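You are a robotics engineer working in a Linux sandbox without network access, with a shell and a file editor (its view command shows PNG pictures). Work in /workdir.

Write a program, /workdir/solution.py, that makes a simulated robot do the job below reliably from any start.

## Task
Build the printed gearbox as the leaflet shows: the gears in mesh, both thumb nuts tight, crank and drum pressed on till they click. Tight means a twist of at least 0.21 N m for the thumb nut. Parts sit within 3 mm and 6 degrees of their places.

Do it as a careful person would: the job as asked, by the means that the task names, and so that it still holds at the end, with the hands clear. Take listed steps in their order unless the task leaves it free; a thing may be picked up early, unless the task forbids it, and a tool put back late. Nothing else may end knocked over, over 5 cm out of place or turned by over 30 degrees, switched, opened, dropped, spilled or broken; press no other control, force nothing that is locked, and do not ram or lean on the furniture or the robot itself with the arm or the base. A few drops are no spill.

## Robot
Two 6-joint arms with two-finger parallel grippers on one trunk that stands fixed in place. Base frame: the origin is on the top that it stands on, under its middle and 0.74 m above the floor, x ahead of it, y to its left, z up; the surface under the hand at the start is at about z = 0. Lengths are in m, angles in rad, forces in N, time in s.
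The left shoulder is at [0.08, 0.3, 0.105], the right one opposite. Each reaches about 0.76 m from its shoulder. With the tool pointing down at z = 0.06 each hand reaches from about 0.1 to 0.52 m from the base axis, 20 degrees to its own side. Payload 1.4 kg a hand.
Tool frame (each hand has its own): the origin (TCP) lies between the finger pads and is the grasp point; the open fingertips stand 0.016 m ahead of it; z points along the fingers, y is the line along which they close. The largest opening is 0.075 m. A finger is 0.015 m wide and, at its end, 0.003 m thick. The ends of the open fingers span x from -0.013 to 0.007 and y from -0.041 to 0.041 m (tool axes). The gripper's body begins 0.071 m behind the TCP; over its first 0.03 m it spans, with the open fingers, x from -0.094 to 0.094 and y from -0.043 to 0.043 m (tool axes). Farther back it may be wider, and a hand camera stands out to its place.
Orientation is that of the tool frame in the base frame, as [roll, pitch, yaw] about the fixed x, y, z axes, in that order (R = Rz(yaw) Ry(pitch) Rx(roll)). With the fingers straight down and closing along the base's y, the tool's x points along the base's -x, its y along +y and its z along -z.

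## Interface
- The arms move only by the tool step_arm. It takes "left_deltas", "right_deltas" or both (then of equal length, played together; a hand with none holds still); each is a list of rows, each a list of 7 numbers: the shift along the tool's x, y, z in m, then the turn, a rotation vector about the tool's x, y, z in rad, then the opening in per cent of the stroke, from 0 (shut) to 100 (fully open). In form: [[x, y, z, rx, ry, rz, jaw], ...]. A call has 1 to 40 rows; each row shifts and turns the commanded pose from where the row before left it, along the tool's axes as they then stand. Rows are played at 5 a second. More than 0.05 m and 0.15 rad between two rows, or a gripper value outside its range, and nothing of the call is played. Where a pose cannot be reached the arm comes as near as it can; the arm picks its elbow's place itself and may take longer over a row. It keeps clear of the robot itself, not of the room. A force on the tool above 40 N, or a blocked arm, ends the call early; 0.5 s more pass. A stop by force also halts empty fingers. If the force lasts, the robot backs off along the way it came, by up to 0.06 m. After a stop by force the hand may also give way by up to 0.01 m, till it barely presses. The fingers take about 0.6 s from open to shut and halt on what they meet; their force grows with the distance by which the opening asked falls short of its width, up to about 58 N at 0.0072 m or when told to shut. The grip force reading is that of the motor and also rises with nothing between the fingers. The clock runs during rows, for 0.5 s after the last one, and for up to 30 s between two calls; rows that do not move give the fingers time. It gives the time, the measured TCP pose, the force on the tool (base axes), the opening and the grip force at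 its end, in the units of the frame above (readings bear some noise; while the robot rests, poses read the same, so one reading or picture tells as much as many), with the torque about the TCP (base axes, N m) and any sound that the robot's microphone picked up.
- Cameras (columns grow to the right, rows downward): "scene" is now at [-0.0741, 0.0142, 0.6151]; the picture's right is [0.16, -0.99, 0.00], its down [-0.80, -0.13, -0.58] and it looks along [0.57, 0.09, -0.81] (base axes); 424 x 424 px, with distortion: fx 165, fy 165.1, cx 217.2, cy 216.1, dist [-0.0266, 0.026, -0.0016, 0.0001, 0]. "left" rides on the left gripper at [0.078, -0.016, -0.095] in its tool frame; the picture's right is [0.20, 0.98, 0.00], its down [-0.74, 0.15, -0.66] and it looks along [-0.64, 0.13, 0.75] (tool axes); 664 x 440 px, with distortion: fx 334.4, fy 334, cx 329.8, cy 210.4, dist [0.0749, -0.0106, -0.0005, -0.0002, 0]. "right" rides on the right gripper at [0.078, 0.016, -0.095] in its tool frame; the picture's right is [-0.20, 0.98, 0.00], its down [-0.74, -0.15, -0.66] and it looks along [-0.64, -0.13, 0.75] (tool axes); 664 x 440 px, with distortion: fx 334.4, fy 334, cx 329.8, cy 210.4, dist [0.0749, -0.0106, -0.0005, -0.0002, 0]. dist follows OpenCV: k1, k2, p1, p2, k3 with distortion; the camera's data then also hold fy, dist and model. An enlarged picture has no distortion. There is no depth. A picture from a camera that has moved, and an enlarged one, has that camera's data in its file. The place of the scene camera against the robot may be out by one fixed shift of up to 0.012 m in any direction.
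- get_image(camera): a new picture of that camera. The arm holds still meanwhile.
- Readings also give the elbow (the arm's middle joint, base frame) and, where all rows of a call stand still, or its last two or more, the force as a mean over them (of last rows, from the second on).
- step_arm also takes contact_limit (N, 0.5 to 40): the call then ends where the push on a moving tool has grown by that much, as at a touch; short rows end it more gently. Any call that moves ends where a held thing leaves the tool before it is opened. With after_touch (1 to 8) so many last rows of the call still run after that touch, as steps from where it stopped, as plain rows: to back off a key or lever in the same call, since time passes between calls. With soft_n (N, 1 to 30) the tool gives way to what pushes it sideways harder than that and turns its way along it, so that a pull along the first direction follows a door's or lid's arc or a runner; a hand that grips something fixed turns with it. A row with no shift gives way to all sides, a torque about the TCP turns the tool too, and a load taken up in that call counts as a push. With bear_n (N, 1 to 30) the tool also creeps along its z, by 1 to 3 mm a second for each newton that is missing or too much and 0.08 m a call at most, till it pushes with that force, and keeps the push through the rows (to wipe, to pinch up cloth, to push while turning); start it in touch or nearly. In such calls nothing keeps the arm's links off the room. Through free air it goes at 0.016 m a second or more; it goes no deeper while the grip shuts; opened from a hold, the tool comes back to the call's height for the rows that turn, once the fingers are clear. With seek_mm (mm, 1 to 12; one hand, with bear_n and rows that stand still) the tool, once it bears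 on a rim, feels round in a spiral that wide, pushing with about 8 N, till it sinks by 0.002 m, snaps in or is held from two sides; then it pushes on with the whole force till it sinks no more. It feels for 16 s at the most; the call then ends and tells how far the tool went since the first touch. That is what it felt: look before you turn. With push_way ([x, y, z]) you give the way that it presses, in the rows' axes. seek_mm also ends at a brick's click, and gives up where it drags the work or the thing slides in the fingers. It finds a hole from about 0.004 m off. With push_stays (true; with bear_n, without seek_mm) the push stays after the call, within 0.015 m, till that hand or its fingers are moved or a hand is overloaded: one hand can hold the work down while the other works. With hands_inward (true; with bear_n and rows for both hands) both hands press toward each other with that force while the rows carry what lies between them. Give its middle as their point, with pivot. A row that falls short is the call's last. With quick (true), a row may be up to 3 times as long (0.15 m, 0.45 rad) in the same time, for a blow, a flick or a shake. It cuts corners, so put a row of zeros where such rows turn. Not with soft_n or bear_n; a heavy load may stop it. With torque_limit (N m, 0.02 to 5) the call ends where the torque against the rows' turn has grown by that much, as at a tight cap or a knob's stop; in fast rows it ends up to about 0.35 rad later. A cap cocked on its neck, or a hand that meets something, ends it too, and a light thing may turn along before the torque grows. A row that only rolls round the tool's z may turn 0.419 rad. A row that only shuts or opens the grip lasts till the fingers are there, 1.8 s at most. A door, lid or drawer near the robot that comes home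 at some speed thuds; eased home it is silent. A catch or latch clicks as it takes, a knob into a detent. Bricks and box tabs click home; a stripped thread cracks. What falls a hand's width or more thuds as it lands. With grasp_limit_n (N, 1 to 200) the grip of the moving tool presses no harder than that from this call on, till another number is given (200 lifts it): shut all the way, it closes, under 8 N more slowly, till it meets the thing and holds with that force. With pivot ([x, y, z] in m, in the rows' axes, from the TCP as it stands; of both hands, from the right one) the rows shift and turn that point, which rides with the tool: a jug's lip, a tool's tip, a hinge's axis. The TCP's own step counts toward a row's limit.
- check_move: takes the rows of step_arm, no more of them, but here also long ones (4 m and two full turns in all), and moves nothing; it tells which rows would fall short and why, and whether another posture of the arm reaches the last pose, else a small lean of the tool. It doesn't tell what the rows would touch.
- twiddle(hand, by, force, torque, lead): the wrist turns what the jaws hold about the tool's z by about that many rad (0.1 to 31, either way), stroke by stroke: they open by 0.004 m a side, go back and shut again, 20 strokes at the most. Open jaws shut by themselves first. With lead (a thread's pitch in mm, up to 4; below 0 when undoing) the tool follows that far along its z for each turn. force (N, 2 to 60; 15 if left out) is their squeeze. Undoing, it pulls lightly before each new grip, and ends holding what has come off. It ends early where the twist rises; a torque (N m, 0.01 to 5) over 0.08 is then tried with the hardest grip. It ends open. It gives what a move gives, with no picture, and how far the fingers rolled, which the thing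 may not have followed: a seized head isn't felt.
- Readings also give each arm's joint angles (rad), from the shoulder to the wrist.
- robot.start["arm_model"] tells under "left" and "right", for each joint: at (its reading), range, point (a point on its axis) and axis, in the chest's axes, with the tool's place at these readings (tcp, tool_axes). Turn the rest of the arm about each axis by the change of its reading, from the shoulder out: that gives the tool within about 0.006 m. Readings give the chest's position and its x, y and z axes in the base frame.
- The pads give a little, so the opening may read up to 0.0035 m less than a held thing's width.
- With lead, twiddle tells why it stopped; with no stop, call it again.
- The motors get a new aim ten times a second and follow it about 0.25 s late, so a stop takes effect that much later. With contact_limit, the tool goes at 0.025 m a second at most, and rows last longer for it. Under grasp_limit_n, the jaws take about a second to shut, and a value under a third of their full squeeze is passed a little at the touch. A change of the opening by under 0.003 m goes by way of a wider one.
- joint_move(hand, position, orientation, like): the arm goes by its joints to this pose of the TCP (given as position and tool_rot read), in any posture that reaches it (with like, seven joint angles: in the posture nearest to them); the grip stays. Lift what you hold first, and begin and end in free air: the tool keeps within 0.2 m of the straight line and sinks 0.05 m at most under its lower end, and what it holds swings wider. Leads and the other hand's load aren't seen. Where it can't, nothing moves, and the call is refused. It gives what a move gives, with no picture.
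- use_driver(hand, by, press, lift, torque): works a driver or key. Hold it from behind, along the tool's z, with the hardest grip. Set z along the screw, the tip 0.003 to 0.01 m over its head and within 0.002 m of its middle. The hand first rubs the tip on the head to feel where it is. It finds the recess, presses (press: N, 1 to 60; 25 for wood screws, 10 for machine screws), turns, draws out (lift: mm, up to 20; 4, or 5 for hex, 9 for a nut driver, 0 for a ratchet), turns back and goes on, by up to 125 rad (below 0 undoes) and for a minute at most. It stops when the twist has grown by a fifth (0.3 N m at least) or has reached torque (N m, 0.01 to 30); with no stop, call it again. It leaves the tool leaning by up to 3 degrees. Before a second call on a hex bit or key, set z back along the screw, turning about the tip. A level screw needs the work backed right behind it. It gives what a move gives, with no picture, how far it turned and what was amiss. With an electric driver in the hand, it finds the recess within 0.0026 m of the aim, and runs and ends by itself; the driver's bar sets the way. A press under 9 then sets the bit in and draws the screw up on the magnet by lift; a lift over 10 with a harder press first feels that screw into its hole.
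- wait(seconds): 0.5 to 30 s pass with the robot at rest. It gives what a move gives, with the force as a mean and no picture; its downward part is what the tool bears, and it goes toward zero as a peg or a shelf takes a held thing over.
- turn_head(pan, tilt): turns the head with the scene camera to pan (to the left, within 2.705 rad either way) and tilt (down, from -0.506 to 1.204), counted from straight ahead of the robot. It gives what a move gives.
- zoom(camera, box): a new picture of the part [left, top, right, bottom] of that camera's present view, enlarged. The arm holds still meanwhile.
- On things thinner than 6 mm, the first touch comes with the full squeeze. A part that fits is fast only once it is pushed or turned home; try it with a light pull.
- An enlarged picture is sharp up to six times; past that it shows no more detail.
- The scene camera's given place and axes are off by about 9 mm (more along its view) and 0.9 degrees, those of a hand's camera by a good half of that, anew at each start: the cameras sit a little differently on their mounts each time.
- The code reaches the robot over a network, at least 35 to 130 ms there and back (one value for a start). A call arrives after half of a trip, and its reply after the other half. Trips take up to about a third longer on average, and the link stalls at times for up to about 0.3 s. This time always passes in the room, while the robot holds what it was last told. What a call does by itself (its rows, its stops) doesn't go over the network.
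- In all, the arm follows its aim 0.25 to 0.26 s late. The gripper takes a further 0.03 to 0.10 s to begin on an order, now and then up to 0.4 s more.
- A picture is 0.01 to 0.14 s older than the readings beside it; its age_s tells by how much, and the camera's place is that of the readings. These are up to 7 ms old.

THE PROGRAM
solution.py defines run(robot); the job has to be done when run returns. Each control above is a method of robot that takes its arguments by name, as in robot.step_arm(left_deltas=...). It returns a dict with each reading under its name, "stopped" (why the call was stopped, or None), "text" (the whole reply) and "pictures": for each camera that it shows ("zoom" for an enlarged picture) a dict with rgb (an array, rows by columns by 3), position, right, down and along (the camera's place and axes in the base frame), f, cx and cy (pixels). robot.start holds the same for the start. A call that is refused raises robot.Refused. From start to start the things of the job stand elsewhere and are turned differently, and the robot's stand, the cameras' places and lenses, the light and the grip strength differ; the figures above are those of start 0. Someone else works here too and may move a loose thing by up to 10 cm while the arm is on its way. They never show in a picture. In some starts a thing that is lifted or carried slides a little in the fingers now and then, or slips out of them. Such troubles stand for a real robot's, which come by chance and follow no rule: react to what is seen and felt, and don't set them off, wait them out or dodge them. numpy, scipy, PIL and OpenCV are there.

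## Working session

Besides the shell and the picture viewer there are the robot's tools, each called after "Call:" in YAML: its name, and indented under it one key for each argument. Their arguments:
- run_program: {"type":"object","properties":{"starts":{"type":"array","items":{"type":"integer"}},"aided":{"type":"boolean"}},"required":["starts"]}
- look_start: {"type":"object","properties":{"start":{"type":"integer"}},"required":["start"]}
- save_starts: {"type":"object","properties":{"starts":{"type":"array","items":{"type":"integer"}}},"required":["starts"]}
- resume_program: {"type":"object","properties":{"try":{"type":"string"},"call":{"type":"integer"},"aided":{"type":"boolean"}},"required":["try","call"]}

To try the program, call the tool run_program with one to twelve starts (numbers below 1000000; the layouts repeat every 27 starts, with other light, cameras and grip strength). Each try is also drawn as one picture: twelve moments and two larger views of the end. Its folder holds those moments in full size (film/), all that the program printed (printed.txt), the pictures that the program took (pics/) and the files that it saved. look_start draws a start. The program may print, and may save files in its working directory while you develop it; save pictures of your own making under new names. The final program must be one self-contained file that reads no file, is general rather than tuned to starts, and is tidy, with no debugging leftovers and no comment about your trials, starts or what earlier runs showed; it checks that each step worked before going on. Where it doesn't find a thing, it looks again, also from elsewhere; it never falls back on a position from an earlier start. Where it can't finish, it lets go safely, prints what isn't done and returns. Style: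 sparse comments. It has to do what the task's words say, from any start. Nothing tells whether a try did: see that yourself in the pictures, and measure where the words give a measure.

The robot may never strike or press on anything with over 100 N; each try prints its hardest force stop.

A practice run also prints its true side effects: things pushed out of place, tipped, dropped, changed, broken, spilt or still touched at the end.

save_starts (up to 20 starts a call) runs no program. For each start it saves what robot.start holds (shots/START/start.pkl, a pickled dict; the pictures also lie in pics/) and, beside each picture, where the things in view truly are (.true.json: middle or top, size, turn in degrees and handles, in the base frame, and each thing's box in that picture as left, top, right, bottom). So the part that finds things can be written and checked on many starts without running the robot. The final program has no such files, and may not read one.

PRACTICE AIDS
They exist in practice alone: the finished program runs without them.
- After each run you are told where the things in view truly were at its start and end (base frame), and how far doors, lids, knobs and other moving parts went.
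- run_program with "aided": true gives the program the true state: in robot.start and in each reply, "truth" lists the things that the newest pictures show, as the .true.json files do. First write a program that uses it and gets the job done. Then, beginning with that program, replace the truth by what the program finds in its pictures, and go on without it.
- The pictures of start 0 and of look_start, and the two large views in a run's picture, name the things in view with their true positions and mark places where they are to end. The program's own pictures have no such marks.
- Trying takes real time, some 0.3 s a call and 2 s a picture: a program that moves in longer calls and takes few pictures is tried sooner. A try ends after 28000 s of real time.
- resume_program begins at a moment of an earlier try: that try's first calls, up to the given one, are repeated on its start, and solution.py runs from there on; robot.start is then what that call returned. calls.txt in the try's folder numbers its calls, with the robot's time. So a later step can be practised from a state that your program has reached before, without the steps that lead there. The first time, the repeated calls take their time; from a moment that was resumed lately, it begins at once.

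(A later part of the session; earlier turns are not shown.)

Call:
run_program:
  starts: [100,101,102,103,104,105,106,107,108,109,110,111]

```text
start 100: the program ran to its end; ended at 1111 s after 588 calls; force stops 0; side effects: none; picture: runs/041_start100/film.png
truly, at the start (base frame, m): gearbox base middle [0.327, 0.226, 0.033], turned -94.0 degrees; pillar middle [0.105, 0.021, 0.017], turned 159.0 degrees; pillar middle [0.484, 0.057, 0.017], turned -116.0 degrees; pillar middle [0.229, 0.103, 0.017], turned 93.0 degrees; pillar middle [0.263, -0.062, 0.017], turned -24.0 degrees; short spacer middle [0.063, 0.081, 0.006], turned -35.0 degrees; long spacer middle [0.504, 0.15, 0.011], turned -99.0 degrees; double gear middle [0.113, 0.489, 0.011], turned -177.0 degrees; double gear middle [0.195, 0.227, 0.011], turned 144.0 degrees; input pinion middle [0.4, 0.392, 0.028], turned 67.0 degrees; output gear middle [0.305, 0.435, 0.017], turned -32.0 degrees; gearbox cover middle [0.447, 0.216, 0.004], turned -90.0 degrees; thumb nut middle [0.537, 0.042, 0.007], turned -160.0 degrees; thumb nut middle [0.317, -0.003, 0.007], turned -132.0 degrees; crank middle [0.471, 0.597, 0.015], turned 35.0 degrees; winding drum middle [0.372, 0.557, 0.009], turned -126.0 degrees
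truly, at the end (base frame, m): gearbox base middle [0.327, 0.226, 0.033], turned -94.0 degrees; pillar middle [0.336, 0.119, 0.029], turned -57.0 degrees; pillar middle [0.303, 0.122, 0.029], turned 124.0 degrees; pillar middle [0.317, 0.332, 0.029], turned 15.0 degrees; long spacer middle [0.323, 0.169, 0.023], turned -27.0 degrees; double gear middle [0.325, 0.207, 0.034], turned 104.0 degrees; double gear middle [0.328, 0.245, 0.023], turned 14.0 degrees; input pinion middle [0.331, 0.283, 0.04], turned -22.0 degrees; output gear middle [0.323, 0.169, 0.051], turned -13.0 degrees; gearbox cover middle [0.327, 0.226, 0.05], turned -94.0 degrees; thumb nut middle [0.336, 0.12, 0.061], turned -137.0 degrees; thumb nut middle [0.317, 0.332, 0.061], turned -145.0 degrees; crank middle [0.33, 0.271, 0.073], turned -94.0 degrees; winding drum middle [0.323, 0.169, 0.067], turned -75.0 degrees; print head stand middle [0.315, -0.275, 0.026], turned -90.0 degrees; clamp nut middle [0.445, -0.32, 0.007], turned -90.0 degrees
The thumb nut is tight at 0.52 N m.
The thumb nut is tight at 0.49 N m.
The crank has clicked.
The winding drum has clicked.
The gearbox is built.

start 101: the program ran to its end; ended at 1096 s after 589 calls; force stops 0; side effects: none; picture: runs/041_start101/film.png
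truly, at the start (base frame, m): gearbox base middle [0.323, 0.22, 0.033], turned -83.0 degrees; pillar middle [0.411, 0.044, 0.017], turned 177.0 degrees; pillar middle [0.222, 0.232, 0.017], turned -12.0 degrees; pillar middle [0.235, 0.189, 0.017], turned 71.0 degrees; pillar middle [0.382, -0.024, 0.017], turned 46.0 degrees; short spacer middle [0.568, 0.135, 0.006], turned -116.0 degrees; long spacer middle [0.494, 0.209, 0.011], turned 11.0 degrees; double gear middle [0.202, 0.083, 0.011], turned -62.0 degrees; input pinion middle [0.375, 0.413, 0.028], turned 121.0 degrees; output gear middle [0.415, 0.513, 0.017], turned 120.0 degrees; gearbox cover middle [0.431, 0.216, 0.004], turned -90.0 degrees; thumb nut middle [0.496, 0.274, 0.007], turned 134.0 degrees; thumb nut middle [0.087, -0.027, 0.007], turned 37.0 degrees; winding drum middle [0.189, 0.305, 0.009], turned 81.0 degrees; clamp nut middle [0.445, -0.32, 0.007], turned -90.0 degrees; cooling fan middle [0.445, -0.25, 0.005], turned -90.0 degrees
truly, at the end (base frame, m): gearbox base middle [0.323, 0.219, 0.033], turned -83.0 degrees; pillar middle [0.292, 0.321, 0.029], turned 145.0 degrees; pillar middle [0.319, 0.113, 0.029], turned 90.0 degrees; short spacer middle [0.32, 0.239, 0.04], turned -43.0 degrees; long spacer middle [0.33, 0.163, 0.023], turned 134.0 degrees; double gear middle [0.325, 0.201, 0.034], turned -65.0 degrees; double gear middle [0.32, 0.238, 0.023], turned 133.0 degrees; input pinion middle [0.315, 0.276, 0.04], turned 60.0 degrees; output gear middle [0.33, 0.163, 0.051], turned 124.0 degrees; gearbox cover middle [0.322, 0.219, 0.05], turned -83.0 degrees; thumb nut middle [0.353, 0.117, 0.061], turned -98.0 degrees; thumb nut middle [0.292, 0.321, 0.061], turned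 52.0 degrees; crank middle [0.317, 0.264, 0.073], turned -83.0 degrees; winding drum middle [0.33, 0.163, 0.067], turned 166.0 degrees; print head stand middle [0.315, -0.275, 0.026], turned -90.0 degrees; clamp nut middle [0.445, -0.32, 0.007], turned -90.0 degrees
The thumb nut is tight at 0.47 N m.
The thumb nut is tight at 0.47 N m.
The crank has clicked.
The winding drum has clicked.
The gearbox is built.

start 102: the program ran to its end; ended at 1208 s after 685 calls; force stops 0; side effects: none; picture: runs/041_start102/film.png
truly, at the start (base frame, m): gearbox base middle [0.268, 0.056, 0.033], turned -91.0 degrees; pillar middle [0.169, -0.045, 0.017], turned -115.0 degrees; pillar middle [0.266, -0.206, 0.017], turned 67.0 degrees; pillar middle [0.556, -0.131, 0.017], turned 33.0 degrees; pillar middle [0.49, -0.099, 0.017], turned 23.0 degrees; long spacer middle [0.21, -0.209, 0.011], turned -66.0 degrees; double gear middle [0.286, 0.31, 0.011], turned -107.0 degrees; double gear middle [0.127, 0.176, 0.011], turned 118.0 degrees; input pinion middle [0.244, 0.237, 0.028], turned -55.0 degrees; output gear middle [0.2, 0.326, 0.017], turned -69.0 degrees; gearbox cover middle [0.39, 0.137, 0.004], turned -84.0 degrees; thumb nut middle [0.195, -0.257, 0.007], turned 48.0 degrees; thumb nut middle [0.149, 0.02, 0.007], turned 136.0 degrees; crank middle [0.315, 0.382, 0.015], turned -14.0 degrees; winding drum middle [0.36, 0.302, 0.009], turned -9.0 degrees; burnt hot end middle [0.385, -0.365, 0.007], turned -90.0 degrees
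truly, at the end (base frame, m): gearbox base middle [0.268, 0.056, 0.033], turned -91.0 degrees; pillar middle [0.253, 0.162, 0.029], turned -94.0 degrees; pillar middle [0.249, -0.049, 0.029], turned -88.0 degrees; double gear middle [0.268, 0.075, 0.023], turned 167.0 degrees; double gear middle [0.268, 0.037, 0.034], turned 68.0 degrees; input pinion middle [0.269, 0.113, 0.04], turned -102.0 degrees; output gear middle [0.267, -0.001, 0.051], turned 27.0 degrees; gearbox cover middle [0.267, 0.056, 0.05], turned -91.0 degrees; thumb nut middle [0.283, -0.049, 0.061], turned 140.0 degrees; thumb nut middle [0.253, 0.161, 0.061], turned 161.0 degrees; crank middle [0.269, 0.101, 0.073], turned -91.0 degrees; winding drum middle [0.267, -0.001, 0.067], turned 8.0 degrees; new hot end middle [0.255, -0.33, 0.007], turned -90.0 degrees; burnt hot end middle [0.385, -0.365, 0.007], turned -90.0 degrees; print head stand middle [0.265, -0.475, 0.026], turned -90.0 degrees; cooling fan middle [0.395, -0.45, 0.005], turned -90.0 degrees
The thumb nut is tight at 0.62 N m.
Setback: the thumb nut does not go on.
The thumb nut is tight at 0.47 N m.
The crank has clicked.
The winding drum has clicked.
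The gearbox is built.

start 103: the program ran to its end; ended at 1175 s after 665 calls; force stops 0; side effects: none; picture: runs/041_start103/film.png
truly, at the start (base frame, m): gearbox base middle [0.277, 0.009, 0.033], turned -90.0 degrees; pillar middle [0.451, -0.034, 0.017], turned 46.0 degrees; pillar middle [0.374, -0.263, 0.017], turned -149.0 degrees; pillar middle [0.354, -0.196, 0.017], turned 175.0 degrees; pillar middle [0.201, 0.108, 0.017], turned 153.0 degrees; short spacer middle [0.436, 0.039, 0.006], turned 69.0 degrees; short spacer middle [0.143, -0.154, 0.006], turned -138.0 degrees; long spacer middle [0.289, -0.274, 0.011], turned -51.0 degrees; double gear middle [0.114, 0.084, 0.011], turned -135.0 degrees; double gear middle [0.244, 0.342, 0.011], turned -42.0 degrees; input pinion middle [0.214, 0.264, 0.028], turned -38.0 degrees; output gear middle [0.378, 0.272, 0.017], turned -13.0 degrees; gearbox cover middle [0.374, 0.032, 0.004], turned -86.0 degrees; thumb nut middle [0.183, -0.018, 0.007], turned 103.0 degrees; thumb nut middle [0.065, -0.076, 0.007], turned -180.0 degrees; crank middle [0.237, 0.21, 0.015], turned 166.0 degrees
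truly, at the end (base frame, m): gearbox base middle [0.277, 0.009, 0.033], turned -90.0 degrees; pillar middle [0.26, -0.096, 0.029], turned -128.0 degrees; pillar middle [0.26, 0.115, 0.029], turned 79.0 degrees; double gear middle [0.277, 0.028, 0.023], turned -168.0 degrees; double gear middle [0.277, -0.01, 0.034], turned -105.0 degrees; input pinion middle [0.277, 0.066, 0.04], turned -6.0 degrees; output gear middle [0.277, -0.048, 0.051], turned -11.0 degrees; gearbox cover middle [0.277, 0.009, 0.05], turned -90.0 degrees; thumb nut middle [0.294, -0.096, 0.061], turned -20.0 degrees; thumb nut middle [0.26, 0.114, 0.061], turned -152.0 degrees; crank middle [0.277, 0.054, 0.073], turned -90.0 degrees; winding drum middle [0.277, -0.048, 0.067], turned 24.0 degrees; new hot end middle [0.255, -0.33, 0.007], turned -90.0 degrees; burnt hot end middle [0.385, -0.365, 0.007], turned -90.0 degrees; print head stand middle [0.265, -0.475, 0.026], turned -90.0 degrees; cooling fan middle [0.395, -0.45, 0.005], turned -90.0 degrees
The thumb nut is tight at 0.55 N m.
The thumb nut is tight at 0.47 N m.
The crank has clicked.
The winding drum has clicked.
The gearbox is built.

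start 104: the program ran to its end; ended at 1106 s after 620 calls; force stops 0; side effects: none; picture: runs/041_start104/film.png
truly, at the start (base frame, m): gearbox base middle [0.306, 0.003, 0.033], turned -81.0 degrees; pillar middle [0.366, -0.18, 0.017], turned -159.0 degrees; pillar middle [0.318, -0.201, 0.017], turned 99.0 degrees; pillar middle [0.494, 0.033, 0.017], turned -145.0 degrees; pillar middle [0.172, -0.185, 0.017], turned -130.0 degrees; short spacer middle [0.309, -0.251, 0.006], turned -159.0 degrees; short spacer middle [0.199, -0.023, 0.006], turned 178.0 degrees; long spacer middle [0.272, -0.157, 0.011], turned 150.0 degrees; double gear middle [0.232, 0.198, 0.011], turned 2.0 degrees; double gear middle [0.25, 0.306, 0.011], turned -10.0 degrees; input pinion middle [0.519, -0.095, 0.028], turned 152.0 degrees; output gear middle [0.425, 0.188, 0.017], turned -29.0 degrees; gearbox cover middle [0.422, 0.016, 0.004], turned -87.0 degrees; thumb nut middle [0.133, -0.005, 0.007], turned 82.0 degrees; thumb nut middle [0.39, -0.242, 0.007], turned 60.0 degrees; crank middle [0.379, 0.282, 0.015], turned -62.0 degrees
truly, at the end (base frame, m): gearbox base middle [0.305, 0.003, 0.033], turned -81.0 degrees; pillar middle [0.305, -0.103, 0.029], turned -98.0 degrees; pillar middle [0.272, 0.105, 0.029], turned -128.0 degrees; double gear middle [0.309, -0.016, 0.034], turned -60.0 degrees; double gear middle [0.303, 0.022, 0.023], turned -123.0 degrees; input pinion middle [0.297, 0.06, 0.04], turned 110.0 degrees; output gear middle [0.314, -0.053, 0.051], turned -72.0 degrees; gearbox cover middle [0.305, 0.004, 0.05], turned -81.0 degrees; thumb nut middle [0.272, 0.104, 0.061], turned 107.0 degrees; thumb nut middle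 [0.339, -0.098, 0.061], turned 94.0 degrees; crank middle [0.299, 0.048, 0.073], turned -80.0 degrees; winding drum middle [0.314, -0.053, 0.067], turned 147.0 degrees; new hot end middle [0.305, -0.33, 0.007], turned -90.0 degrees; burnt hot end middle [0.435, -0.365, 0.007], turned -90.0 degrees; print head stand middle [0.315, -0.475, 0.026], turned -90.0 degrees
Setback: the fingers missed the cover.
The thumb nut is tight at 0.50 N m.
The thumb nut is tight at 0.50 N m.
The crank has clicked.
The winding drum has clicked.
The gearbox is built.

start 105: the program ran to its end; ended at 1631 s after 936 calls; force stops 0; side effects: none; picture: runs/041_start105/film.png
truly, at the start (base frame, m): gearbox base middle [0.332, -0.018, 0.033], turned -86.0 degrees; pillar middle [0.394, -0.188, 0.017], turned 161.0 degrees; pillar middle [0.421, 0.208, 0.017], turned 44.0 degrees; pillar middle [0.586, -0.093, 0.017], turned -158.0 degrees; pillar middle [0.325, -0.241, 0.017], turned -44.0 degrees; short spacer middle [0.447, -0.253, 0.006], turned 103.0 degrees; long spacer middle [0.237, 0.033, 0.011], turned -81.0 degrees; double gear middle [0.284, 0.198, 0.011], turned -111.0 degrees; double gear middle [0.364, 0.32, 0.011], turned -36.0 degrees; input pinion middle [0.486, 0.248, 0.028], turned 5.0 degrees; output gear middle [0.111, 0.125, 0.017], turned 120.0 degrees; gearbox cover middle [0.43, 0.035, 0.004], turned -90.0 degrees; thumb nut middle [0.234, 0.116, 0.007], turned -158.0 degrees; thumb nut middle [0.391, -0.271, 0.007], turned 60.0 degrees; crank middle [0.278, 0.337, 0.015], turned 72.0 degrees; winding drum middle [0.366, 0.403, 0.009], turned -141.0 degrees
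truly, at the end (base frame, m): gearbox base middle [0.332, -0.018, 0.033], turned -86.0 degrees; pillar middle [0.323, -0.124, 0.029], turned -137.0 degrees; pillar middle [0.307, 0.085, 0.029], turned 4.0 degrees; double gear middle [0.33, 0.001, 0.023], turned 160.0 degrees; double gear middle [0.333, -0.037, 0.034], turned -101.0 degrees; input pinion middle [0.327, 0.039, 0.04], turned 34.0 degrees; output gear middle [0.336, -0.075, 0.051], turned 174.0 degrees; gearbox cover middle [0.332, -0.018, 0.05], turned -86.0 degrees; thumb nut middle [0.307, 0.085, 0.061], turned 161.0 degrees; thumb nut middle [0.357, -0.122, 0.061], turned 129.0 degrees; crank middle [0.328, 0.027, 0.073], turned -86.0 degrees; winding drum middle [0.337, -0.076, 0.067], turned -41.0 degrees; new hot end middle [0.305, -0.33, 0.007], turned -90.0 degrees; burnt hot end middle [0.435, -0.365, 0.007], turned -90.0 degrees; print head stand middle [0.315, -0.475, 0.026], turned -90.0 degrees
Setback: the long spacer is not where it was.
The thumb nut is tight at 0.47 N m.
Setback: the thumb nut slipped out of the fingers.
Setback: the thumb nut slipped out of the fingers.
The thumb nut is tight at 0.51 N m.
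The crank has clicked.
Setback: the winding drum slipped out of the fingers.
No click was heard from the winding drum.
The gearbox is built.

start 106: the program ran to its end; ended at 1203 s after 676 calls; force stops 0; side effects: none; picture: runs/041_start106/film.png
truly, at the start (base frame, m): gearbox base middle [0.32, 0.08, 0.033], turned -87.0 degrees; pillar middle [0.084, -0.12, 0.017], turned -18.0 degrees; pillar middle [0.377, -0.107, 0.017], turned 125.0 degrees; pillar middle [0.474, -0.206, 0.017], turned -28.0 degrees; pillar middle [0.288, -0.233, 0.017], turned 98.0 degrees; short spacer middle [0.107, -0.187, 0.006], turned 102.0 degrees; short spacer middle [0.329, -0.151, 0.006], turned -19.0 degrees; long spacer middle [0.174, -0.143, 0.011], turned 34.0 degrees; double gear middle [0.372, 0.323, 0.011], turned 78.0 degrees; double gear middle [0.1, 0.155, 0.011], turned 145.0 degrees; input pinion middle [0.443, -0.113, 0.028], turned -61.0 degrees; output gear middle [0.196, -0.046, 0.017], turned -172.0 degrees; gearbox cover middle [0.425, 0.05, 0.004], turned -89.0 degrees; thumb nut middle [0.588, -0.095, 0.007], turned -87.0 degrees; thumb nut middle [0.273, -0.142, 0.007], turned -160.0 degrees; crank middle [0.264, 0.349, 0.015], turned 61.0 degrees
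truly, at the end (base frame, m): gearbox base middle [0.32, 0.08, 0.033], turned -86.0 degrees; pillar middle [0.295, 0.184, 0.029], turned -53.0 degrees; pillar middle [0.31, -0.026, 0.029], turned 173.0 degrees; double gear middle [0.318, 0.099, 0.023], turned -14.0 degrees; double gear middle [0.32, 0.061, 0.034], turned -141.0 degrees; input pinion middle [0.316, 0.137, 0.04], turned -159.0 degrees; output gear middle [0.323, 0.023, 0.051], turned -167.0 degrees; gearbox cover middle [0.319, 0.08, 0.05], turned -86.0 degrees; thumb nut middle [0.343, -0.024, 0.061], turned -88.0 degrees; thumb nut middle [0.296, 0.184, 0.061], turned -168.0 degrees; crank middle [0.317, 0.125, 0.073], turned -86.0 degrees; winding drum middle [0.323, 0.023, 0.067], turned -107.0 degrees; new hot end middle [0.305, -0.33, 0.007], turned -90.0 degrees; burnt hot end middle [0.435, -0.365, 0.007], turned -90.0 degrees; print head stand middle [0.315, -0.475, 0.026], turned -90.0 degrees
The thumb nut is tight at 0.62 N m.
Setback: the thumb nut slipped out of the fingers.
The thumb nut is tight at 0.52 N m.
The crank has clicked.
The winding drum has clicked.
The gearbox is built.

start 107: the program ran to its end; ended at 1059 s after 593 calls; force stops 0; side effects: none; picture: runs/041_start107/film.png
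truly, at the start (base frame, m): gearbox base middle [0.298, 0.065, 0.033], turned -89.0 degrees; pillar middle [0.209, 0.142, 0.017], turned 60.0 degrees; pillar middle [0.497, -0.17, 0.017], turned 32.0 degrees; pillar middle [0.233, -0.091, 0.017], turned 165.0 degrees; pillar middle [0.277, -0.155, 0.017], turned 153.0 degrees; short spacer middle [0.133, 0.143, 0.006], turned -94.0 degrees; short spacer middle [0.072, -0.084, 0.006], turned 156.0 degrees; long spacer middle [0.538, -0.103, 0.011], turned -8.0 degrees; double gear middle [0.18, 0.287, 0.011], turned 21.0 degrees; double gear middle [0.315, 0.351, 0.011], turned -64.0 degrees; input pinion middle [0.497, 0.103, 0.028], turned -7.0 degrees; output gear middle [0.423, 0.191, 0.017], turned 54.0 degrees; gearbox cover middle [0.408, 0.012, 0.004], turned -85.0 degrees; thumb nut middle [0.296, -0.11, 0.007], turned 2.0 degrees; thumb nut middle [0.484, -0.043, 0.007], turned -138.0 degrees; crank middle [0.459, 0.298, 0.015], turned -72.0 degrees
truly, at the end (base frame, m): gearbox base middle [0.298, 0.065, 0.033], turned -89.0 degrees; pillar middle [0.282, -0.041, 0.029], turned 102.0 degrees; pillar middle [0.279, 0.17, 0.029], turned -168.0 degrees; double gear middle [0.298, 0.046, 0.034], turned -161.0 degrees; double gear middle [0.298, 0.084, 0.023], turned -125.0 degrees; input pinion middle [0.297, 0.122, 0.04], turned -54.0 degrees; output gear middle [0.298, 0.008, 0.051], turned 55.0 degrees; gearbox cover middle [0.297, 0.064, 0.05], turned -89.0 degrees; thumb nut middle [0.279, 0.17, 0.061], turned -3.0 degrees; thumb nut middle [0.316, -0.04, 0.061], turned -108.0 degrees; crank middle [0.297, 0.109, 0.073], turned -89.0 degrees; winding drum middle [0.298, 0.008, 0.067], turned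 76.0 degrees; new hot end middle [0.305, -0.33, 0.007], turned -90.0 degrees; print head stand middle [0.315, -0.475, 0.026], turned -90.0 degrees; burnt hot end middle [0.435, -0.365, 0.007], turned -90.0 degrees
The thumb nut is tight at 0.56 N m.
The thumb nut is tight at 0.46 N m.
The crank has clicked.
The winding drum has clicked.
The gearbox is built.

start 108: the program ran to its end; ended at 1456 s after 850 calls; force stops 0; side effects: none; picture: runs/041_start108/film.png
truly, at the start (base frame, m): gearbox base middle [0.308, 0.067, 0.033], turned -85.0 degrees; pillar middle [0.174, -0.022, 0.017], turned 95.0 degrees; pillar middle [0.492, -0.255, 0.017], turned 125.0 degrees; pillar middle [0.276, -0.111, 0.017], turned -2.0 degrees; pillar middle [0.343, -0.207, 0.017], turned 146.0 degrees; short spacer middle [0.208, -0.254, 0.006], turned 43.0 degrees; short spacer middle [0.287, -0.231, 0.006], turned 118.0 degrees; long spacer middle [0.387, -0.148, 0.011], turned 50.0 degrees; double gear middle [0.205, 0.237, 0.011], turned -8.0 degrees; double gear middle [0.098, 0.067, 0.011], turned 64.0 degrees; output gear middle [0.227, 0.329, 0.017], turned -158.0 degrees; gearbox cover middle [0.43, 0.08, 0.004], turned 81.0 degrees; thumb nut middle [0.568, -0.228, 0.007], turned 61.0 degrees; thumb nut middle [0.523, -0.107, 0.007], turned -130.0 degrees; crank middle [0.281, 0.263, 0.015], turned 4.0 degrees; winding drum middle [0.414, 0.249, 0.009], turned 68.0 degrees
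truly, at the end (base frame, m): gearbox base middle [0.308, 0.067, 0.033], turned -85.0 degrees; pillar middle [0.282, 0.171, 0.029], turned 114.0 degrees; pillar middle [0.301, -0.039, 0.029], turned -151.0 degrees; double gear middle [0.31, 0.049, 0.034], turned -102.0 degrees; double gear middle [0.306, 0.086, 0.023], turned 23.0 degrees; input pinion middle [0.303, 0.124, 0.04], turned -85.0 degrees; output gear middle [0.313, 0.01, 0.051], turned -58.0 degrees; gearbox cover middle [0.307, 0.067, 0.05], turned 95.0 degrees; thumb nut middle [0.281, 0.17, 0.061], turned 83.0 degrees; thumb nut middle [0.334, -0.036, 0.061], turned -97.0 degrees; crank middle [0.304, 0.112, 0.073], turned -84.0 degrees; winding drum middle [0.313, 0.01, 0.067], turned 147.0 degrees; new hot end middle [0.305, -0.33, 0.007], turned -90.0 degrees; print head stand middle [0.315, -0.475, 0.026], turned -90.0 degrees; burnt hot end middle [0.435, -0.365, 0.007], turned -90.0 degrees; cooling fan middle [0.445, -0.45, 0.005], turned -90.0 degrees
Setback: the thumb nut does not go on.
Setback: the thumb nut does not go on.
Setback: the thumb nut does not go on.
The thumb nut is tight at 0.50 N m.
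The thumb nut is tight at 0.49 N m.
The crank has clicked.
The winding drum has clicked.
The gearbox is built.

start 109: the program ran to its end; ended at 1305 s after 710 calls; force stops 0; side effects: none; picture: runs/041_start109/film.png
truly, at the start (base frame, m): gearbox base middle [0.332, 0.017, 0.033], turned -90.0 degrees; pillar middle [0.616, -0.148, 0.017], turned -19.0 degrees; pillar middle [0.242, -0.146, 0.017], turned -123.0 degrees; pillar middle [0.218, 0.081, 0.017], turned -164.0 degrees; pillar middle [0.415, -0.246, 0.017], turned -179.0 degrees; short spacer middle [0.199, -0.052, 0.006], turned -26.0 degrees; long spacer middle [0.257, -0.203, 0.011], turned 49.0 degrees; double gear middle [0.32, 0.286, 0.011], turned 116.0 degrees; double gear middle [0.444, 0.29, 0.011], turned -171.0 degrees; input pinion middle [0.338, 0.36, 0.028], turned 152.0 degrees; output gear middle [0.183, 0.315, 0.017], turned 73.0 degrees; gearbox cover middle [0.422, 0.062, 0.004], turned -90.0 degrees; thumb nut middle [0.535, -0.141, 0.007], turned -10.0 degrees; thumb nut middle [0.089, -0.14, 0.007], turned 108.0 degrees; crank middle [0.288, 0.205, 0.015], turned 140.0 degrees; burnt hot end middle [0.435, -0.365, 0.007], turned -90.0 degrees
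truly, at the end (base frame, m): gearbox base middle [0.333, 0.017, 0.033], turned -91.0 degrees; pillar middle [0.317, 0.122, 0.029], turned -165.0 degrees; pillar middle [0.314, -0.088, 0.029], turned -120.0 degrees; double gear middle [0.333, 0.036, 0.023], turned 47.0 degrees; double gear middle [0.333, -0.002, 0.034], turned 128.0 degrees; input pinion middle [0.333, 0.074, 0.04], turned 137.0 degrees; output gear middle [0.332, -0.04, 0.051], turned 70.0 degrees; gearbox cover middle [0.333, 0.016, 0.05], turned -90.0 degrees; thumb nut middle [0.317, 0.122, 0.061], turned 27.0 degrees; thumb nut middle [0.349, -0.089, 0.061], turned 85.0 degrees; crank middle [0.333, 0.062, 0.073], turned -90.0 degrees; winding drum middle [0.332, -0.04, 0.067], turned -57.0 degrees; new hot end middle [0.305, -0.33, 0.007], turned -90.0 degrees; print head stand middle [0.315, -0.475, 0.026], turned -90.0 degrees; burnt hot end middle [0.435, -0.365, 0.007], turned -90.0 degrees
Setback: out of reach.
The thumb nut is tight at 0.50 N m.
The thumb nut is tight at 0.49 N m.
The crank has clicked.
The winding drum has clicked.
The gearbox is built.

start 110: the program ran to its end; ended at 1175 s after 651 calls; force stops 0; side effects: none; picture: runs/041_start110/film.png
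truly, at the start (base frame, m): gearbox base middle [0.333, 0.077, 0.033], turned -84.0 degrees; pillar middle [0.275, -0.078, 0.017], turned -20.0 degrees; pillar middle [0.399, -0.097, 0.017], turned -90.0 degrees; pillar middle [0.397, -0.182, 0.017], turned 123.0 degrees; pillar middle [0.467, -0.264, 0.017], turned -180.0 degrees; short spacer middle [0.202, -0.248, 0.006], turned 162.0 degrees; long spacer middle [0.34, -0.253, 0.011], turned -157.0 degrees; double gear middle [0.225, 0.373, 0.011], turned -79.0 degrees; double gear middle [0.443, 0.387, 0.011], turned 58.0 degrees; input pinion middle [0.492, 0.199, 0.028], turned -80.0 degrees; output gear middle [0.194, 0.102, 0.017], turned 0.0 degrees; gearbox cover middle [0.469, 0.0, 0.004], turned -87.0 degrees; thumb nut middle [0.237, -0.159, 0.007], turned 132.0 degrees; thumb nut middle [0.328, -0.151, 0.007], turned -124.0 degrees; crank middle [0.384, 0.257, 0.015], turned 121.0 degrees; winding drum middle [0.114, 0.176, 0.009], turned -75.0 degrees
truly, at the end (base frame, m): gearbox base middle [0.334, 0.077, 0.033], turned -84.0 degrees; pillar middle [0.307, 0.18, 0.029], turned 30.0 degrees; pillar middle [0.327, -0.029, 0.029], turned -173.0 degrees; double gear middle [0.332, 0.096, 0.023], turned -126.0 degrees; double gear middle [0.335, 0.058, 0.034], turned 153.0 degrees; input pinion middle [0.329, 0.134, 0.04], turned -1.0 degrees; output gear middle [0.339, 0.02, 0.051], turned -4.0 degrees; gearbox cover middle [0.334, 0.077, 0.05], turned -84.0 degrees; thumb nut middle [0.306, 0.18, 0.061], turned -128.0 degrees; thumb nut middle [0.361, -0.026, 0.061], turned 117.0 degrees; crank middle [0.33, 0.122, 0.073], turned -84.0 degrees; winding drum middle [0.339, 0.02, 0.067],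 turned 0.0 degrees; new hot end middle [0.305, -0.33, 0.007], turned -90.0 degrees; print head stand middle [0.315, -0.475, 0.026], turned -90.0 degrees; burnt hot end middle [0.435, -0.365, 0.007], turned -90.0 degrees
The thumb nut is tight at 0.50 N m.
The thumb nut is tight at 0.75 N m.
The crank has clicked.
The winding drum has clicked.
The gearbox is built.

start 111: the program ran to its end; ended at 1112 s after 592 calls; force stops 0; side effects: none; picture: runs/041_start111/film.png
truly, at the start (base frame, m): gearbox base middle [0.308, 0.159, 0.033], turned -98.0 degrees; pillar middle [0.32, -0.175, 0.017], turned -85.0 degrees; pillar middle [0.149, 0.27, 0.017], turned 113.0 degrees; pillar middle [0.244, -0.015, 0.017], turned 67.0 degrees; pillar middle [0.504, 0.141, 0.017], turned -30.0 degrees; short spacer middle [0.517, -0.156, 0.006], turned 152.0 degrees; double gear middle [0.244, 0.359, 0.011], turned 67.0 degrees; input pinion middle [0.319, 0.376, 0.028], turned 147.0 degrees; output gear middle [0.396, 0.449, 0.017], turned -91.0 degrees; gearbox cover middle [0.43, 0.135, 0.004], turned -90.0 degrees; thumb nut middle [0.289, -0.019, 0.007], turned 41.0 degrees; thumb nut middle [0.184, 0.051, 0.007], turned 39.0 degrees; crank middle [0.495, 0.307, 0.015], turned 109.0 degrees; winding drum middle [0.433, 0.375, 0.009], turned 92.0 degrees; burnt hot end middle [0.435, -0.265, 0.007], turned -90.0 degrees; cooling fan middle [0.445, -0.35, 0.005], turned -90.0 degrees
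truly, at the end (base frame, m): gearbox base middle [0.308, 0.159, 0.033], turned -98.0 degrees; pillar middle [0.276, 0.057, 0.029], turned -38.0 degrees; pillar middle [0.306, 0.265, 0.029], turned 46.0 degrees; pillar middle [0.34, 0.26, 0.029], turned 37.0 degrees; double gear middle [0.305, 0.14, 0.034], turned -155.0 degrees; double gear middle [0.31, 0.178, 0.023], turned -62.0 degrees; input pinion middle [0.316, 0.215, 0.04], turned 81.0 degrees; output gear middle [0.299, 0.102, 0.051], turned -16.0 degrees; gearbox cover middle [0.307, 0.158, 0.05], turned -98.0 degrees; thumb nut middle [0.306, 0.265, 0.061], turned 62.0 degrees; thumb nut middle [0.309, 0.052, 0.061], turned 118.0 degrees; crank middle [0.314, 0.203, 0.073], turned -98.0 degrees; winding drum middle [0.299, 0.102, 0.067], turned 52.0 degrees; print head stand middle [0.315, -0.375, 0.026], turned -90.0 degrees; new hot end middle [0.305, -0.23, 0.007], turned -90.0 degrees; burnt hot end middle [0.435, -0.265, 0.007], turned -90.0 degrees
The thumb nut is tight at 0.48 N m.
The thumb nut is tight at 0.50 N m.
The crank has clicked.
The winding drum has clicked.
The gearbox is built.
```

```bash
cd /workdir; n=$(grep -n "STEP winding" runs/041_start105/log.txt | head -1 | cut -d: -f1); tail -n +$n runs/041_start105/log.txt | sed 's/array//g' | cut -c1-200 | head -70; grep -n -i "snap\|heard" runs/041_start105/calls.txt | tail
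```

```text
[852 1508s] STEP winding drum D left cost 8.05 tilt -32.00 (40, 10, 0.0) (359.7 399.1 0.0 yaw 4.9 lean 0.0)  
[853 1508s]   travel left stops 2 lack 0.00
[855 1514s]   sight winding drum score 0.96 share 0.99 moved [0.5 2.4 1.5] (360.2 401.5 1.5 yaw 2.8 lean 0.6) no truth
[856 1514s]   travel left stops 2 lack 0.00
[858 1516s]   sight winding drum score 0.94 share 1.00 moved [-0.2 -0.5 -0. ] (359.9 400.9 1.0 yaw 2.4 lean 0.4) no truth
[860 1518s]   sight winding drum score 0.95 share 0.97 moved [-0.5  0.9  0.6] (359.3 401.7 1.3 yaw 2.8 lean 0.2) no truth
[862 1520s]   grasp miss [-0.3  0.4  0.7]
[863 1522s]   gap 38.30 of 40
[864 1524s] SET DOWN winding drum (190.0 -30.0 0.0 yaw -96.0 lean 0.0) cost 3.65 tool tilt 32.07 will lie (190.0 -30.0 0.0 yaw -96.0 lean 0.0)
[865 1524s]   travel left stops 3 lack 0.00
[867 1534s]   held winding drum share 1.00 n 168 support 0.60 moved [ 0.7 -0.2  0.4  0.1 -0.1 -0.3] lean 1.80 no truth
[871 1542s] STEP winding drum D right cost 1.17 tilt 0.00 (40, 1.5, 0.0) (190.0 -30.0 0.0 yaw -96.0 lean 0.0)  
[872 1542s]   travel left stops 2 lack 0.00
[874 1550s]   travel right stops 2 lack 0.00
[876 1555s]   sight winding drum score 0.94 share 1.00 moved [ 4.  -5.4  1.5] (194.0 -35.4 1.5 yaw -95.7 lean 0.3) no truth
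[878 1556s]   sight winding drum score 0.95 share 1.00 moved [ 0.9 -0.9  0.3] (194.8 -36.3 1.7 yaw -95.8 lean 0.4) no truth
[879 1558s]   grasp miss [ 0.3 -0.1  1.9]
[880 1560s]   gap 38.60 of 40
[882 1562s]   travel right stops 3 lack 0.00
[883 1566s]    < step_arm {} stopped in row 12 (right hand): the held thing left the tool; the commanded pose is now the measured one heard: thud
[884 1566s] TROUBLE Dropped('the winding drum slipped out of the fingers') 
[885 1566s]   travel left stops 2 lack 0.00
[888 1568s]   travel right stops 2 lack 0.00
[899 1573s] INSPECT winding drum [ 192.7 -132.7    9. ] no truth
[900 1573s]   travel right stops 2 lack 0.00
[902 1582s]   patches [(0.7, ([-0.7,  0.3,  0. ]))]
[904 1582s]   travel right stops 2 lack 0.00
[906 1590s]   patches [(0.7, ([-0.4,  1.1,  0. ]))]
[907 1590s]   any winding drum 0.97 [0.99, 0.99] (191.3 -132.1 0.4 yaw 1.6 lean 0.3) rivals [(0.97, 0), (0.66, 11), (0.58, 10), (0.95, 0), (0.54, 17), (0.89, 3), (0.97, 0), (0.7, 7), (0.53, 19), (0.45
[907 1590s] STEP winding drum D right cost 1.22 tilt 0.00 (40, 1.5, 0.0) (191.3 -132.1 0.4 yaw 1.6 lean 0.0)  
[908 1590s]   travel right stops 2 lack 0.00
[910 1599s]   sight winding drum score 0.94 share 0.99 moved [ 0.7 -0.4  0.5] (192.0 -132.4 0.9 yaw 1.6 lean 0.2) no truth
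[912 1601s]   sight winding drum score 0.94 share 1.00 moved [ 0.3 -0.5 -0.1] (192.3 -133.0 0.7 yaw 1.8 lean 0.2) no truth
[915 1606s]   grasp miss [-0.5 -0.1 -0.3]
[916 1607s]   gap 37.50 of 40
[918 1609s]   travel right stops 3 lack 0.00
[920 1613s]   held winding drum share 0.97 n 177 support 0.72 moved [0.1 0.3 1.  0.6 0.4 0.3] lean 0.31 no truth
[921 1613s]   base right sigma [0.4 0.4 0.5 1.8 1.8 1.3] share 0.94 support 0.54 n 162 miss [ 0.2  0.1  0.2 -0.2  1.1 -0.2]
[923 1616s]   over [ 0.3 -0.2 11.2] aim [0. 0. 0.] 0.00
[924 1617s]   lower 3.50 height 3.17 [-0.1  1.2  3.2] F [1.4 1.2 0.9]
[925 1619s]   lower -2.50 height 0.14 [-0.5  0.5 -0.5] F [ 1.2  2.7 11.4]
[926 1620s]   lower -5.00 height 0.36 [-0.5  0.3 -1. ] F [-1.1  0.9 12.2]
[927 1621s]   lower -8.00 height 0.70 [-0.5  0.  -1.6] F [-0.4  0.9 16.5]
[930 1624s]   base right sigma [0.4 0.4 0.5 1.7 1.7 1.3] share 0.98 support 0.49 n 181 miss [ 0.1  0.1  0.2 -0.3  0.6  0.7]
[931 1624s]   seated winding drum share 0.98 n 212 off [ 0.1  0.2 -0.6  0.1 -0.7 -0.5] yawsd 1.24 no truth
[932 1624s]   travel left stops 2 lack 0.00
[934 1626s]   travel right stops 2 lack 0.00
[935 1631s] DONE real 1899.79
[936 1631s] truth []
```

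```bash
cd /workdir; n=$(grep -n "STEP thumb" runs/041_start108/log.txt | head -1 | cut -d: -f1); tail -n +$n runs/041_start108/log.txt | sed 's/array//g' | grep -v travel | cut -c1-150 | head -100
```

```text
[399 597s] STEP thumb nut threaded 1 right cost 2.79 tilt 24.00 (28, 4.5, 0.0) (572.7 -217.9 0.0 yaw 1.8 lean 0.0)  
[404 608s]   sight thumb nut score 0.91 share 0.85 moved [ 2.5 -1.5 -3.5] (575.3 -219.4 -3.5 yaw 4.0 lean 0.7) no truth
[406 609s]   sight thumb nut score 0.95 share 0.85 moved [-0.5  0.  -0.2] (575.3 -219.3 -2.9 yaw 4.2 lean 0.5) no truth
[407 611s]   grasp miss [-0.8 -0.1 -1.1]
[408 612s]   gap 25.70 of 28
[412 619s]   held thumb nut share 0.64 n 174 support 0.35 moved [-0.3 -0.4 -0.4  2.2  0.9 -0.6] lean 0.49 no truth
[413 619s]   base right sigma [0.5 0.5 0.5 2.1 2.2 1.8] share 0.88 support 0.51 n 121 miss [ 0.6  0.5 -0.3 -1.1 -0.6  2.1]
[415 624s]   lower -2.00 height 6.91 [ 0.2 -1.2  4.6] F [0.8 3.3 8.4]
[421 632s]   over [-0.1  0.2  7.6] aim [0. 0. 0.] 0.00
[422 633s]   lower -2.50 height 5.55 [-0.2 -0.5  3.5] F [0.5 3.1 8.4]
[428 640s]   over [-0.4 -3.2  5.8] aim [ 0. -1.  0.] 0.00
[429 642s]   lower -2.50 height 5.53 [-0.9 -0.7  3.5] F [1.6 2.2 6.9]
[435 649s]   over [-0.1 -2.   6.2] aim [ 0.5 -0.5  0. ] 0.00
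[436 651s]   lower -2.50 height 5.03 [-0.5 -1.6  3.1] F [0.5 2.5 7.4]
[440 656s]   over [ 0.9 -0.5  7.6] aim [1. 0. 0.] 0.00
[441 657s]   lower -2.50 height 4.61 [-1.  -1.4  2.8] F [-2.6 -5.5  1.8]
[447 665s]   over [-0.6  1.8  9.6] aim [-1.  0.  0.] -0.00
[448 667s]   lower -2.50 height 5.37 [-0.4  0.2  3.3] F [2.2 3.7 7.6]
[454 674s]   over [-0.7  0.4  9.4] aim [-1.5 -0.5  0. ] 0.00
[455 675s]   lower -2.50 height 4.61 [-0.1 -1.4  2.8] F [1.5 1.8 8.8]
[461 683s]   over [1.8 1.7 7.8] aim [1.5 1.  0. ] 0.00
[462 684s]   lower -2.50 height 4.97 [-0.4 -1.   3. ] F [-1.3 -0.9  4.7]
[465 688s]   over [-1.3 -0.7  6.5] aim [-1.5 -0.5  0. ] -0.00
[466 690s]   lower -2.50 height 5.03 [ 0.3 -0.9  3.1] F [0.9 2.9 7.7]
[470 695s]   over [ 1.  -0.1  5.2] aim [1.5 0.  0. ] 0.00
[471 696s]   lower -2.50 height 5.43 [-0.7 -0.6  3.4] F [1.5 4.7 6.8]
[472 698s] TROUBLE Trouble('the thumb nut does not go on') 
[475 700s]   held thumb nut share 0.75 n 159 support 0.27 moved [-0.  -0.   0.  -0.2  0.1 -0.4] lean 0.34 no truth
[476 700s]   base right sigma [0.5 0.5 0.5 2.  2.2 1.7] share 0.81 support 0.42 n 76 miss [ 0.1  0.2 -0.1 -1.4 -0.7  1.3]
[478 704s]   lower -2.00 height 6.75 [-0.8 -1.8  4.5] F [1.7 1.1 9.9]
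[484 712s]   over [-0.7  1.3  8.5] aim [0. 0. 0.] 0.00
[485 713s]   lower -2.50 height 5.10 [-1.2 -0.6  3.1] F [1.7 4.1 6.5]
[488 717s]   over [-0.5 -0.9  7.5] aim [ 0.  -0.5  0. ] 0.00
[489 719s]   lower -2.50 height 5.00 [-1.1 -0.6  3.1] F [1.5 4.2 7.5]
[492 723s]   over [0.8 0.3 6.9] aim [1. 0. 0.] 0.00
[493 724s]   lower -2.50 height 5.26 [-0.4 -0.3  3.2] F [1.8 3.8 7.9]
[498 730s]   over [ 1.2 -1.4  7.8] aim [ 1. -1.  0.] 0.00
[499 732s]   lower -2.50 height 4.49 [-1.1 -0.7  2.7] F [1.1 2.4 8.6]
[503 737s]   over [-1.1  0.4  7.2] aim [-1.5  0.   0. ] -0.00
[504 738s]   lower -2.50 height 5.10 [-0.5 -1.   3.1] F [2.  2.7 7.7]
[509 745s]   over [0.9 1.7 6.1] aim [1.  1.5 0. ] 0.00
[510 746s]   lower -2.50 height 5.12 [-0.5 -1.5  3.1] F [2.  3.2 7.2]
[516 754s]   over [ 0.1 -0.8  8.3] aim [-1.  -1.5  0. ] 0.00
[517 755s]   lower -2.50 height 5.20 [-0.6 -0.6  3.2] F [2.1 2.8 6.2]
[523 762s]   over [-3.  -2.3  5.5] aim [-2. -1.  0.] -0.00
[524 764s]   lower -2.50 height 5.10 [-0.9 -1.2  3.1] F [0.9 2.9 7.7]
[530 772s]   over [3.  0.2 9. ] aim [2. 0. 0.] 0.00
[531 773s]   lower -2.50 height 4.55 [-0.1 -1.7  2.7] F [-0.8 -1.3  3.9]
[532 774s] TROUBLE Trouble('the thumb nut does not go on') 
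[535 777s]   held thumb nut share 0.72 n 168 support 0.29 moved [ 0.1 -0.2 -0.2 -0.2  0.   0.2] lean 0.25 no truth
[536 777s]   base right sigma [0.4 0.5 0.5 2.  2.  1.7] share 0.90 support 0.53 n 165 miss [ 0.6  0.3 -0.1 -1.   0.3  1.7]
[538 781s]   lower -2.00 height 7.17 [ 0.2 -1.7  4.8] F [0.7 2.7 9.2]
[541 785s]   over [-0.  -0.3  6.4] aim [0. 0. 0.] 0.00
[542 786s]   lower -2.50 height 5.17 [-0.6 -1.8  3.2] F [1.7 4.2 8. ]
[545 790s]   over [-0.1  0.3  6.2] aim [0. 1. 0.] 0.00
[546 791s]   lower -2.50 height 4.81 [-0.4 -0.5  2.9] F [-0.5 -2.2  2.8]
[549 795s]   over [ 1.4 -0.3  8.4] aim [1.5 0.  0. ] 0.00
[550 797s]   lower -2.50 height 4.57 [-1.7 -1.4  2.7] F [0.  3.2 7.6]
[553 801s]   over [-1.7 -0.4  9.3] aim [-1.5  0.   0. ] 0.00
[554 802s]   lower -2.50 height 4.86 [-0.2 -1.3  3. ] F [0.4 3.9 8.4]
[557 806s]   over [-0.4  1.   6.2] aim [0.  1.5 0. ] -0.00
[558 807s]   lower -2.50 height 4.51 [-0.2 -0.1  2.7] F [1.3 3.3 9. ]
[564 815s]   over [-0.7 -3.3  6.3] aim [ 0. -2.  0.] 0.00
[565 817s]   lower -2.50 height 4.72 [-0.2 -1.1  2.9] F [-2.9 -6.4 -1.6]
[571 825s]   over [-0.9 -1.9  5.2] aim [ 0.  -1.5  0. ] 0.00
[572 826s]   lower -2.50 height 4.52 [-0.6 -0.8  2.7] F [0.7 3.2 9.1]
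[577 833s]   over [1.6 1.6 7.8] aim [1.5 1.5 0. ] -0.00
[578 834s]   lower -2.50 height 4.27 [ 0.7 -2.5  2.5] F [-2.6 -3.9  2.6]
[581 838s]   over [ 0.9 -1.3  7.4] aim [ 1.  -1.5  0. ] 0.00
[582 840s]   lower -2.50 height 4.73 [-0.6 -1.4  2.9] F [-0.2  3.2  8.6]
[583 841s] TROUBLE Trouble('the thumb nut does not go on') 
[586 844s]   held thumb nut share 0.72 n 165 support 0.27 moved [-0.1  0.2 -0.1 -0.4 -0.  -0.1] lean 0.42 no truth
[587 844s]   base right sigma [0.4 0.4 0.5 1.8 1.8 1.6] share 0.75 support 0.40 n 95 miss [ 0.   0.3  0.  -1.6  0.5  2.2]
[589 847s]   lower -2.00 height 6.07 [-0.5 -1.5  4. ] F [0.9 2.1 7.6]
[592 851s]   over [-0.   0.4  7.2] aim [0. 0. 0.] 0.00
[593 852s]   lower -2.50 height 4.96 [-0.1 -0.7  3. ] F [0.3 2.  4. ]
[599 860s]   over [0.1 0.2 8.5] aim [ 0. -1.  0.] 0.00
[600 861s]   lower -2.50 height 4.91 [-0.6 -0.5  3. ] F [1.1 3.5 8. ]
[603 865s]   over [-0.2 -1.   7.5] aim [-0.5 -1.   0. ] 0.00
[604 867s]   lower -2.50 height 4.66 [-0.7 -1.5  2.8] F [0.8 2.  8.2]
[609 873s]   over [-1.6  0.1  8. ] aim [-1.5  0.5  0. ] 0.00
[610 874s]   lower -2.50 height 4.86 [-0.8 -1.9  3. ] F [0.  2.1 9.3]
[613 878s]   over [ 1.2 -0.2  8.6] aim [ 1.5 -0.5  0. ] -0.00
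[614 880s]   lower -2.50 height 4.18 [-0.6 -0.7  2.4] F [1.5 2.2 8.9]
[618 885s]   over [-0.2  1.5  7. ] aim [0. 2. 0.] 0.00
[619 886s]   lower -2.50 height 0.08 [ 0.3 -0.7 -0.6] F [2.5 4.5 3.6]
[622 890s]   base right sigma [0.4 0.4 0.5 1.8 1.8 1.6] share 0.86 support 0.49 n 78 miss [ 0.2  0.1  0.1 -1.4 -0.7  1.1]
[623 890s]   seated thumb nut share 0.86 n 211 off [ 0.2  0.6  0.   1.  -0.3  0.6] yawsd 0.25 no truth
[623 890s] TIGHTEN threaded 1 left cost 3.09 arc 240 tilt 0.00
[628 901s]   base left sigma [0.4 0.4 0.5 1.8 1.8 1.4] share 0.76 support 0.43 n 291 miss [ 0.2  0.2 -0.  -1.3 -0.9 -0.7]
[635 920s]   stroke 216 Tz 0.03 F [-0.2  0.2  6.8] miss [ 0.7 -2.   2.1] gap 26.00
[639 937s]   stroke 432 Tz 0.03 F [ 0.7 -1.2  7.7] miss [ 0.9 -1.3  2.3] gap 26.50
[643 954s]    < step_arm {'torque_limit': 0.24} stopped in row 23 (left hand): the torque grew by the amount asked; the commanded pose is now the meas
[651 964s]   snug 606 [0.05, 0.09, 0.05, 0.07, 0.06, 0.04, 0.07, 0.03]
[651 964s]   stroke 606 Tz 0.03 F [ 3.9 -0.4  9.6] miss [ 0.7 -1.4  2.1] gap 26.00
[655 983s]   stroke 822 Tz 0.04 F [ 1.4 -0.8 12.8] miss [ 1.4 -0.6  2.6] gap 26.10
[659 1003s]   stroke 1038 Tz 0.06 F [ 1.4 -3.9  9.2] miss [ 1.6 -0.2  2.9] gap 26.30
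[663 1020s]   stroke 1254 Tz 0.07 F [ 0.4 -1.7 11.9] miss [ 1.5 -0.1  1.8] gap 27.00
[667 1037s]   stroke 1470 Tz 0.07 F [ 0.7 -2.1 10.3] miss [ 1.5 -0.7  1.8] gap 26.70
[671 1055s]   stroke 1686 Tz 0.05 F [-1.2 -2.3 11.5] miss [ 0.6 -1.4  2.2] gap 26.10
```

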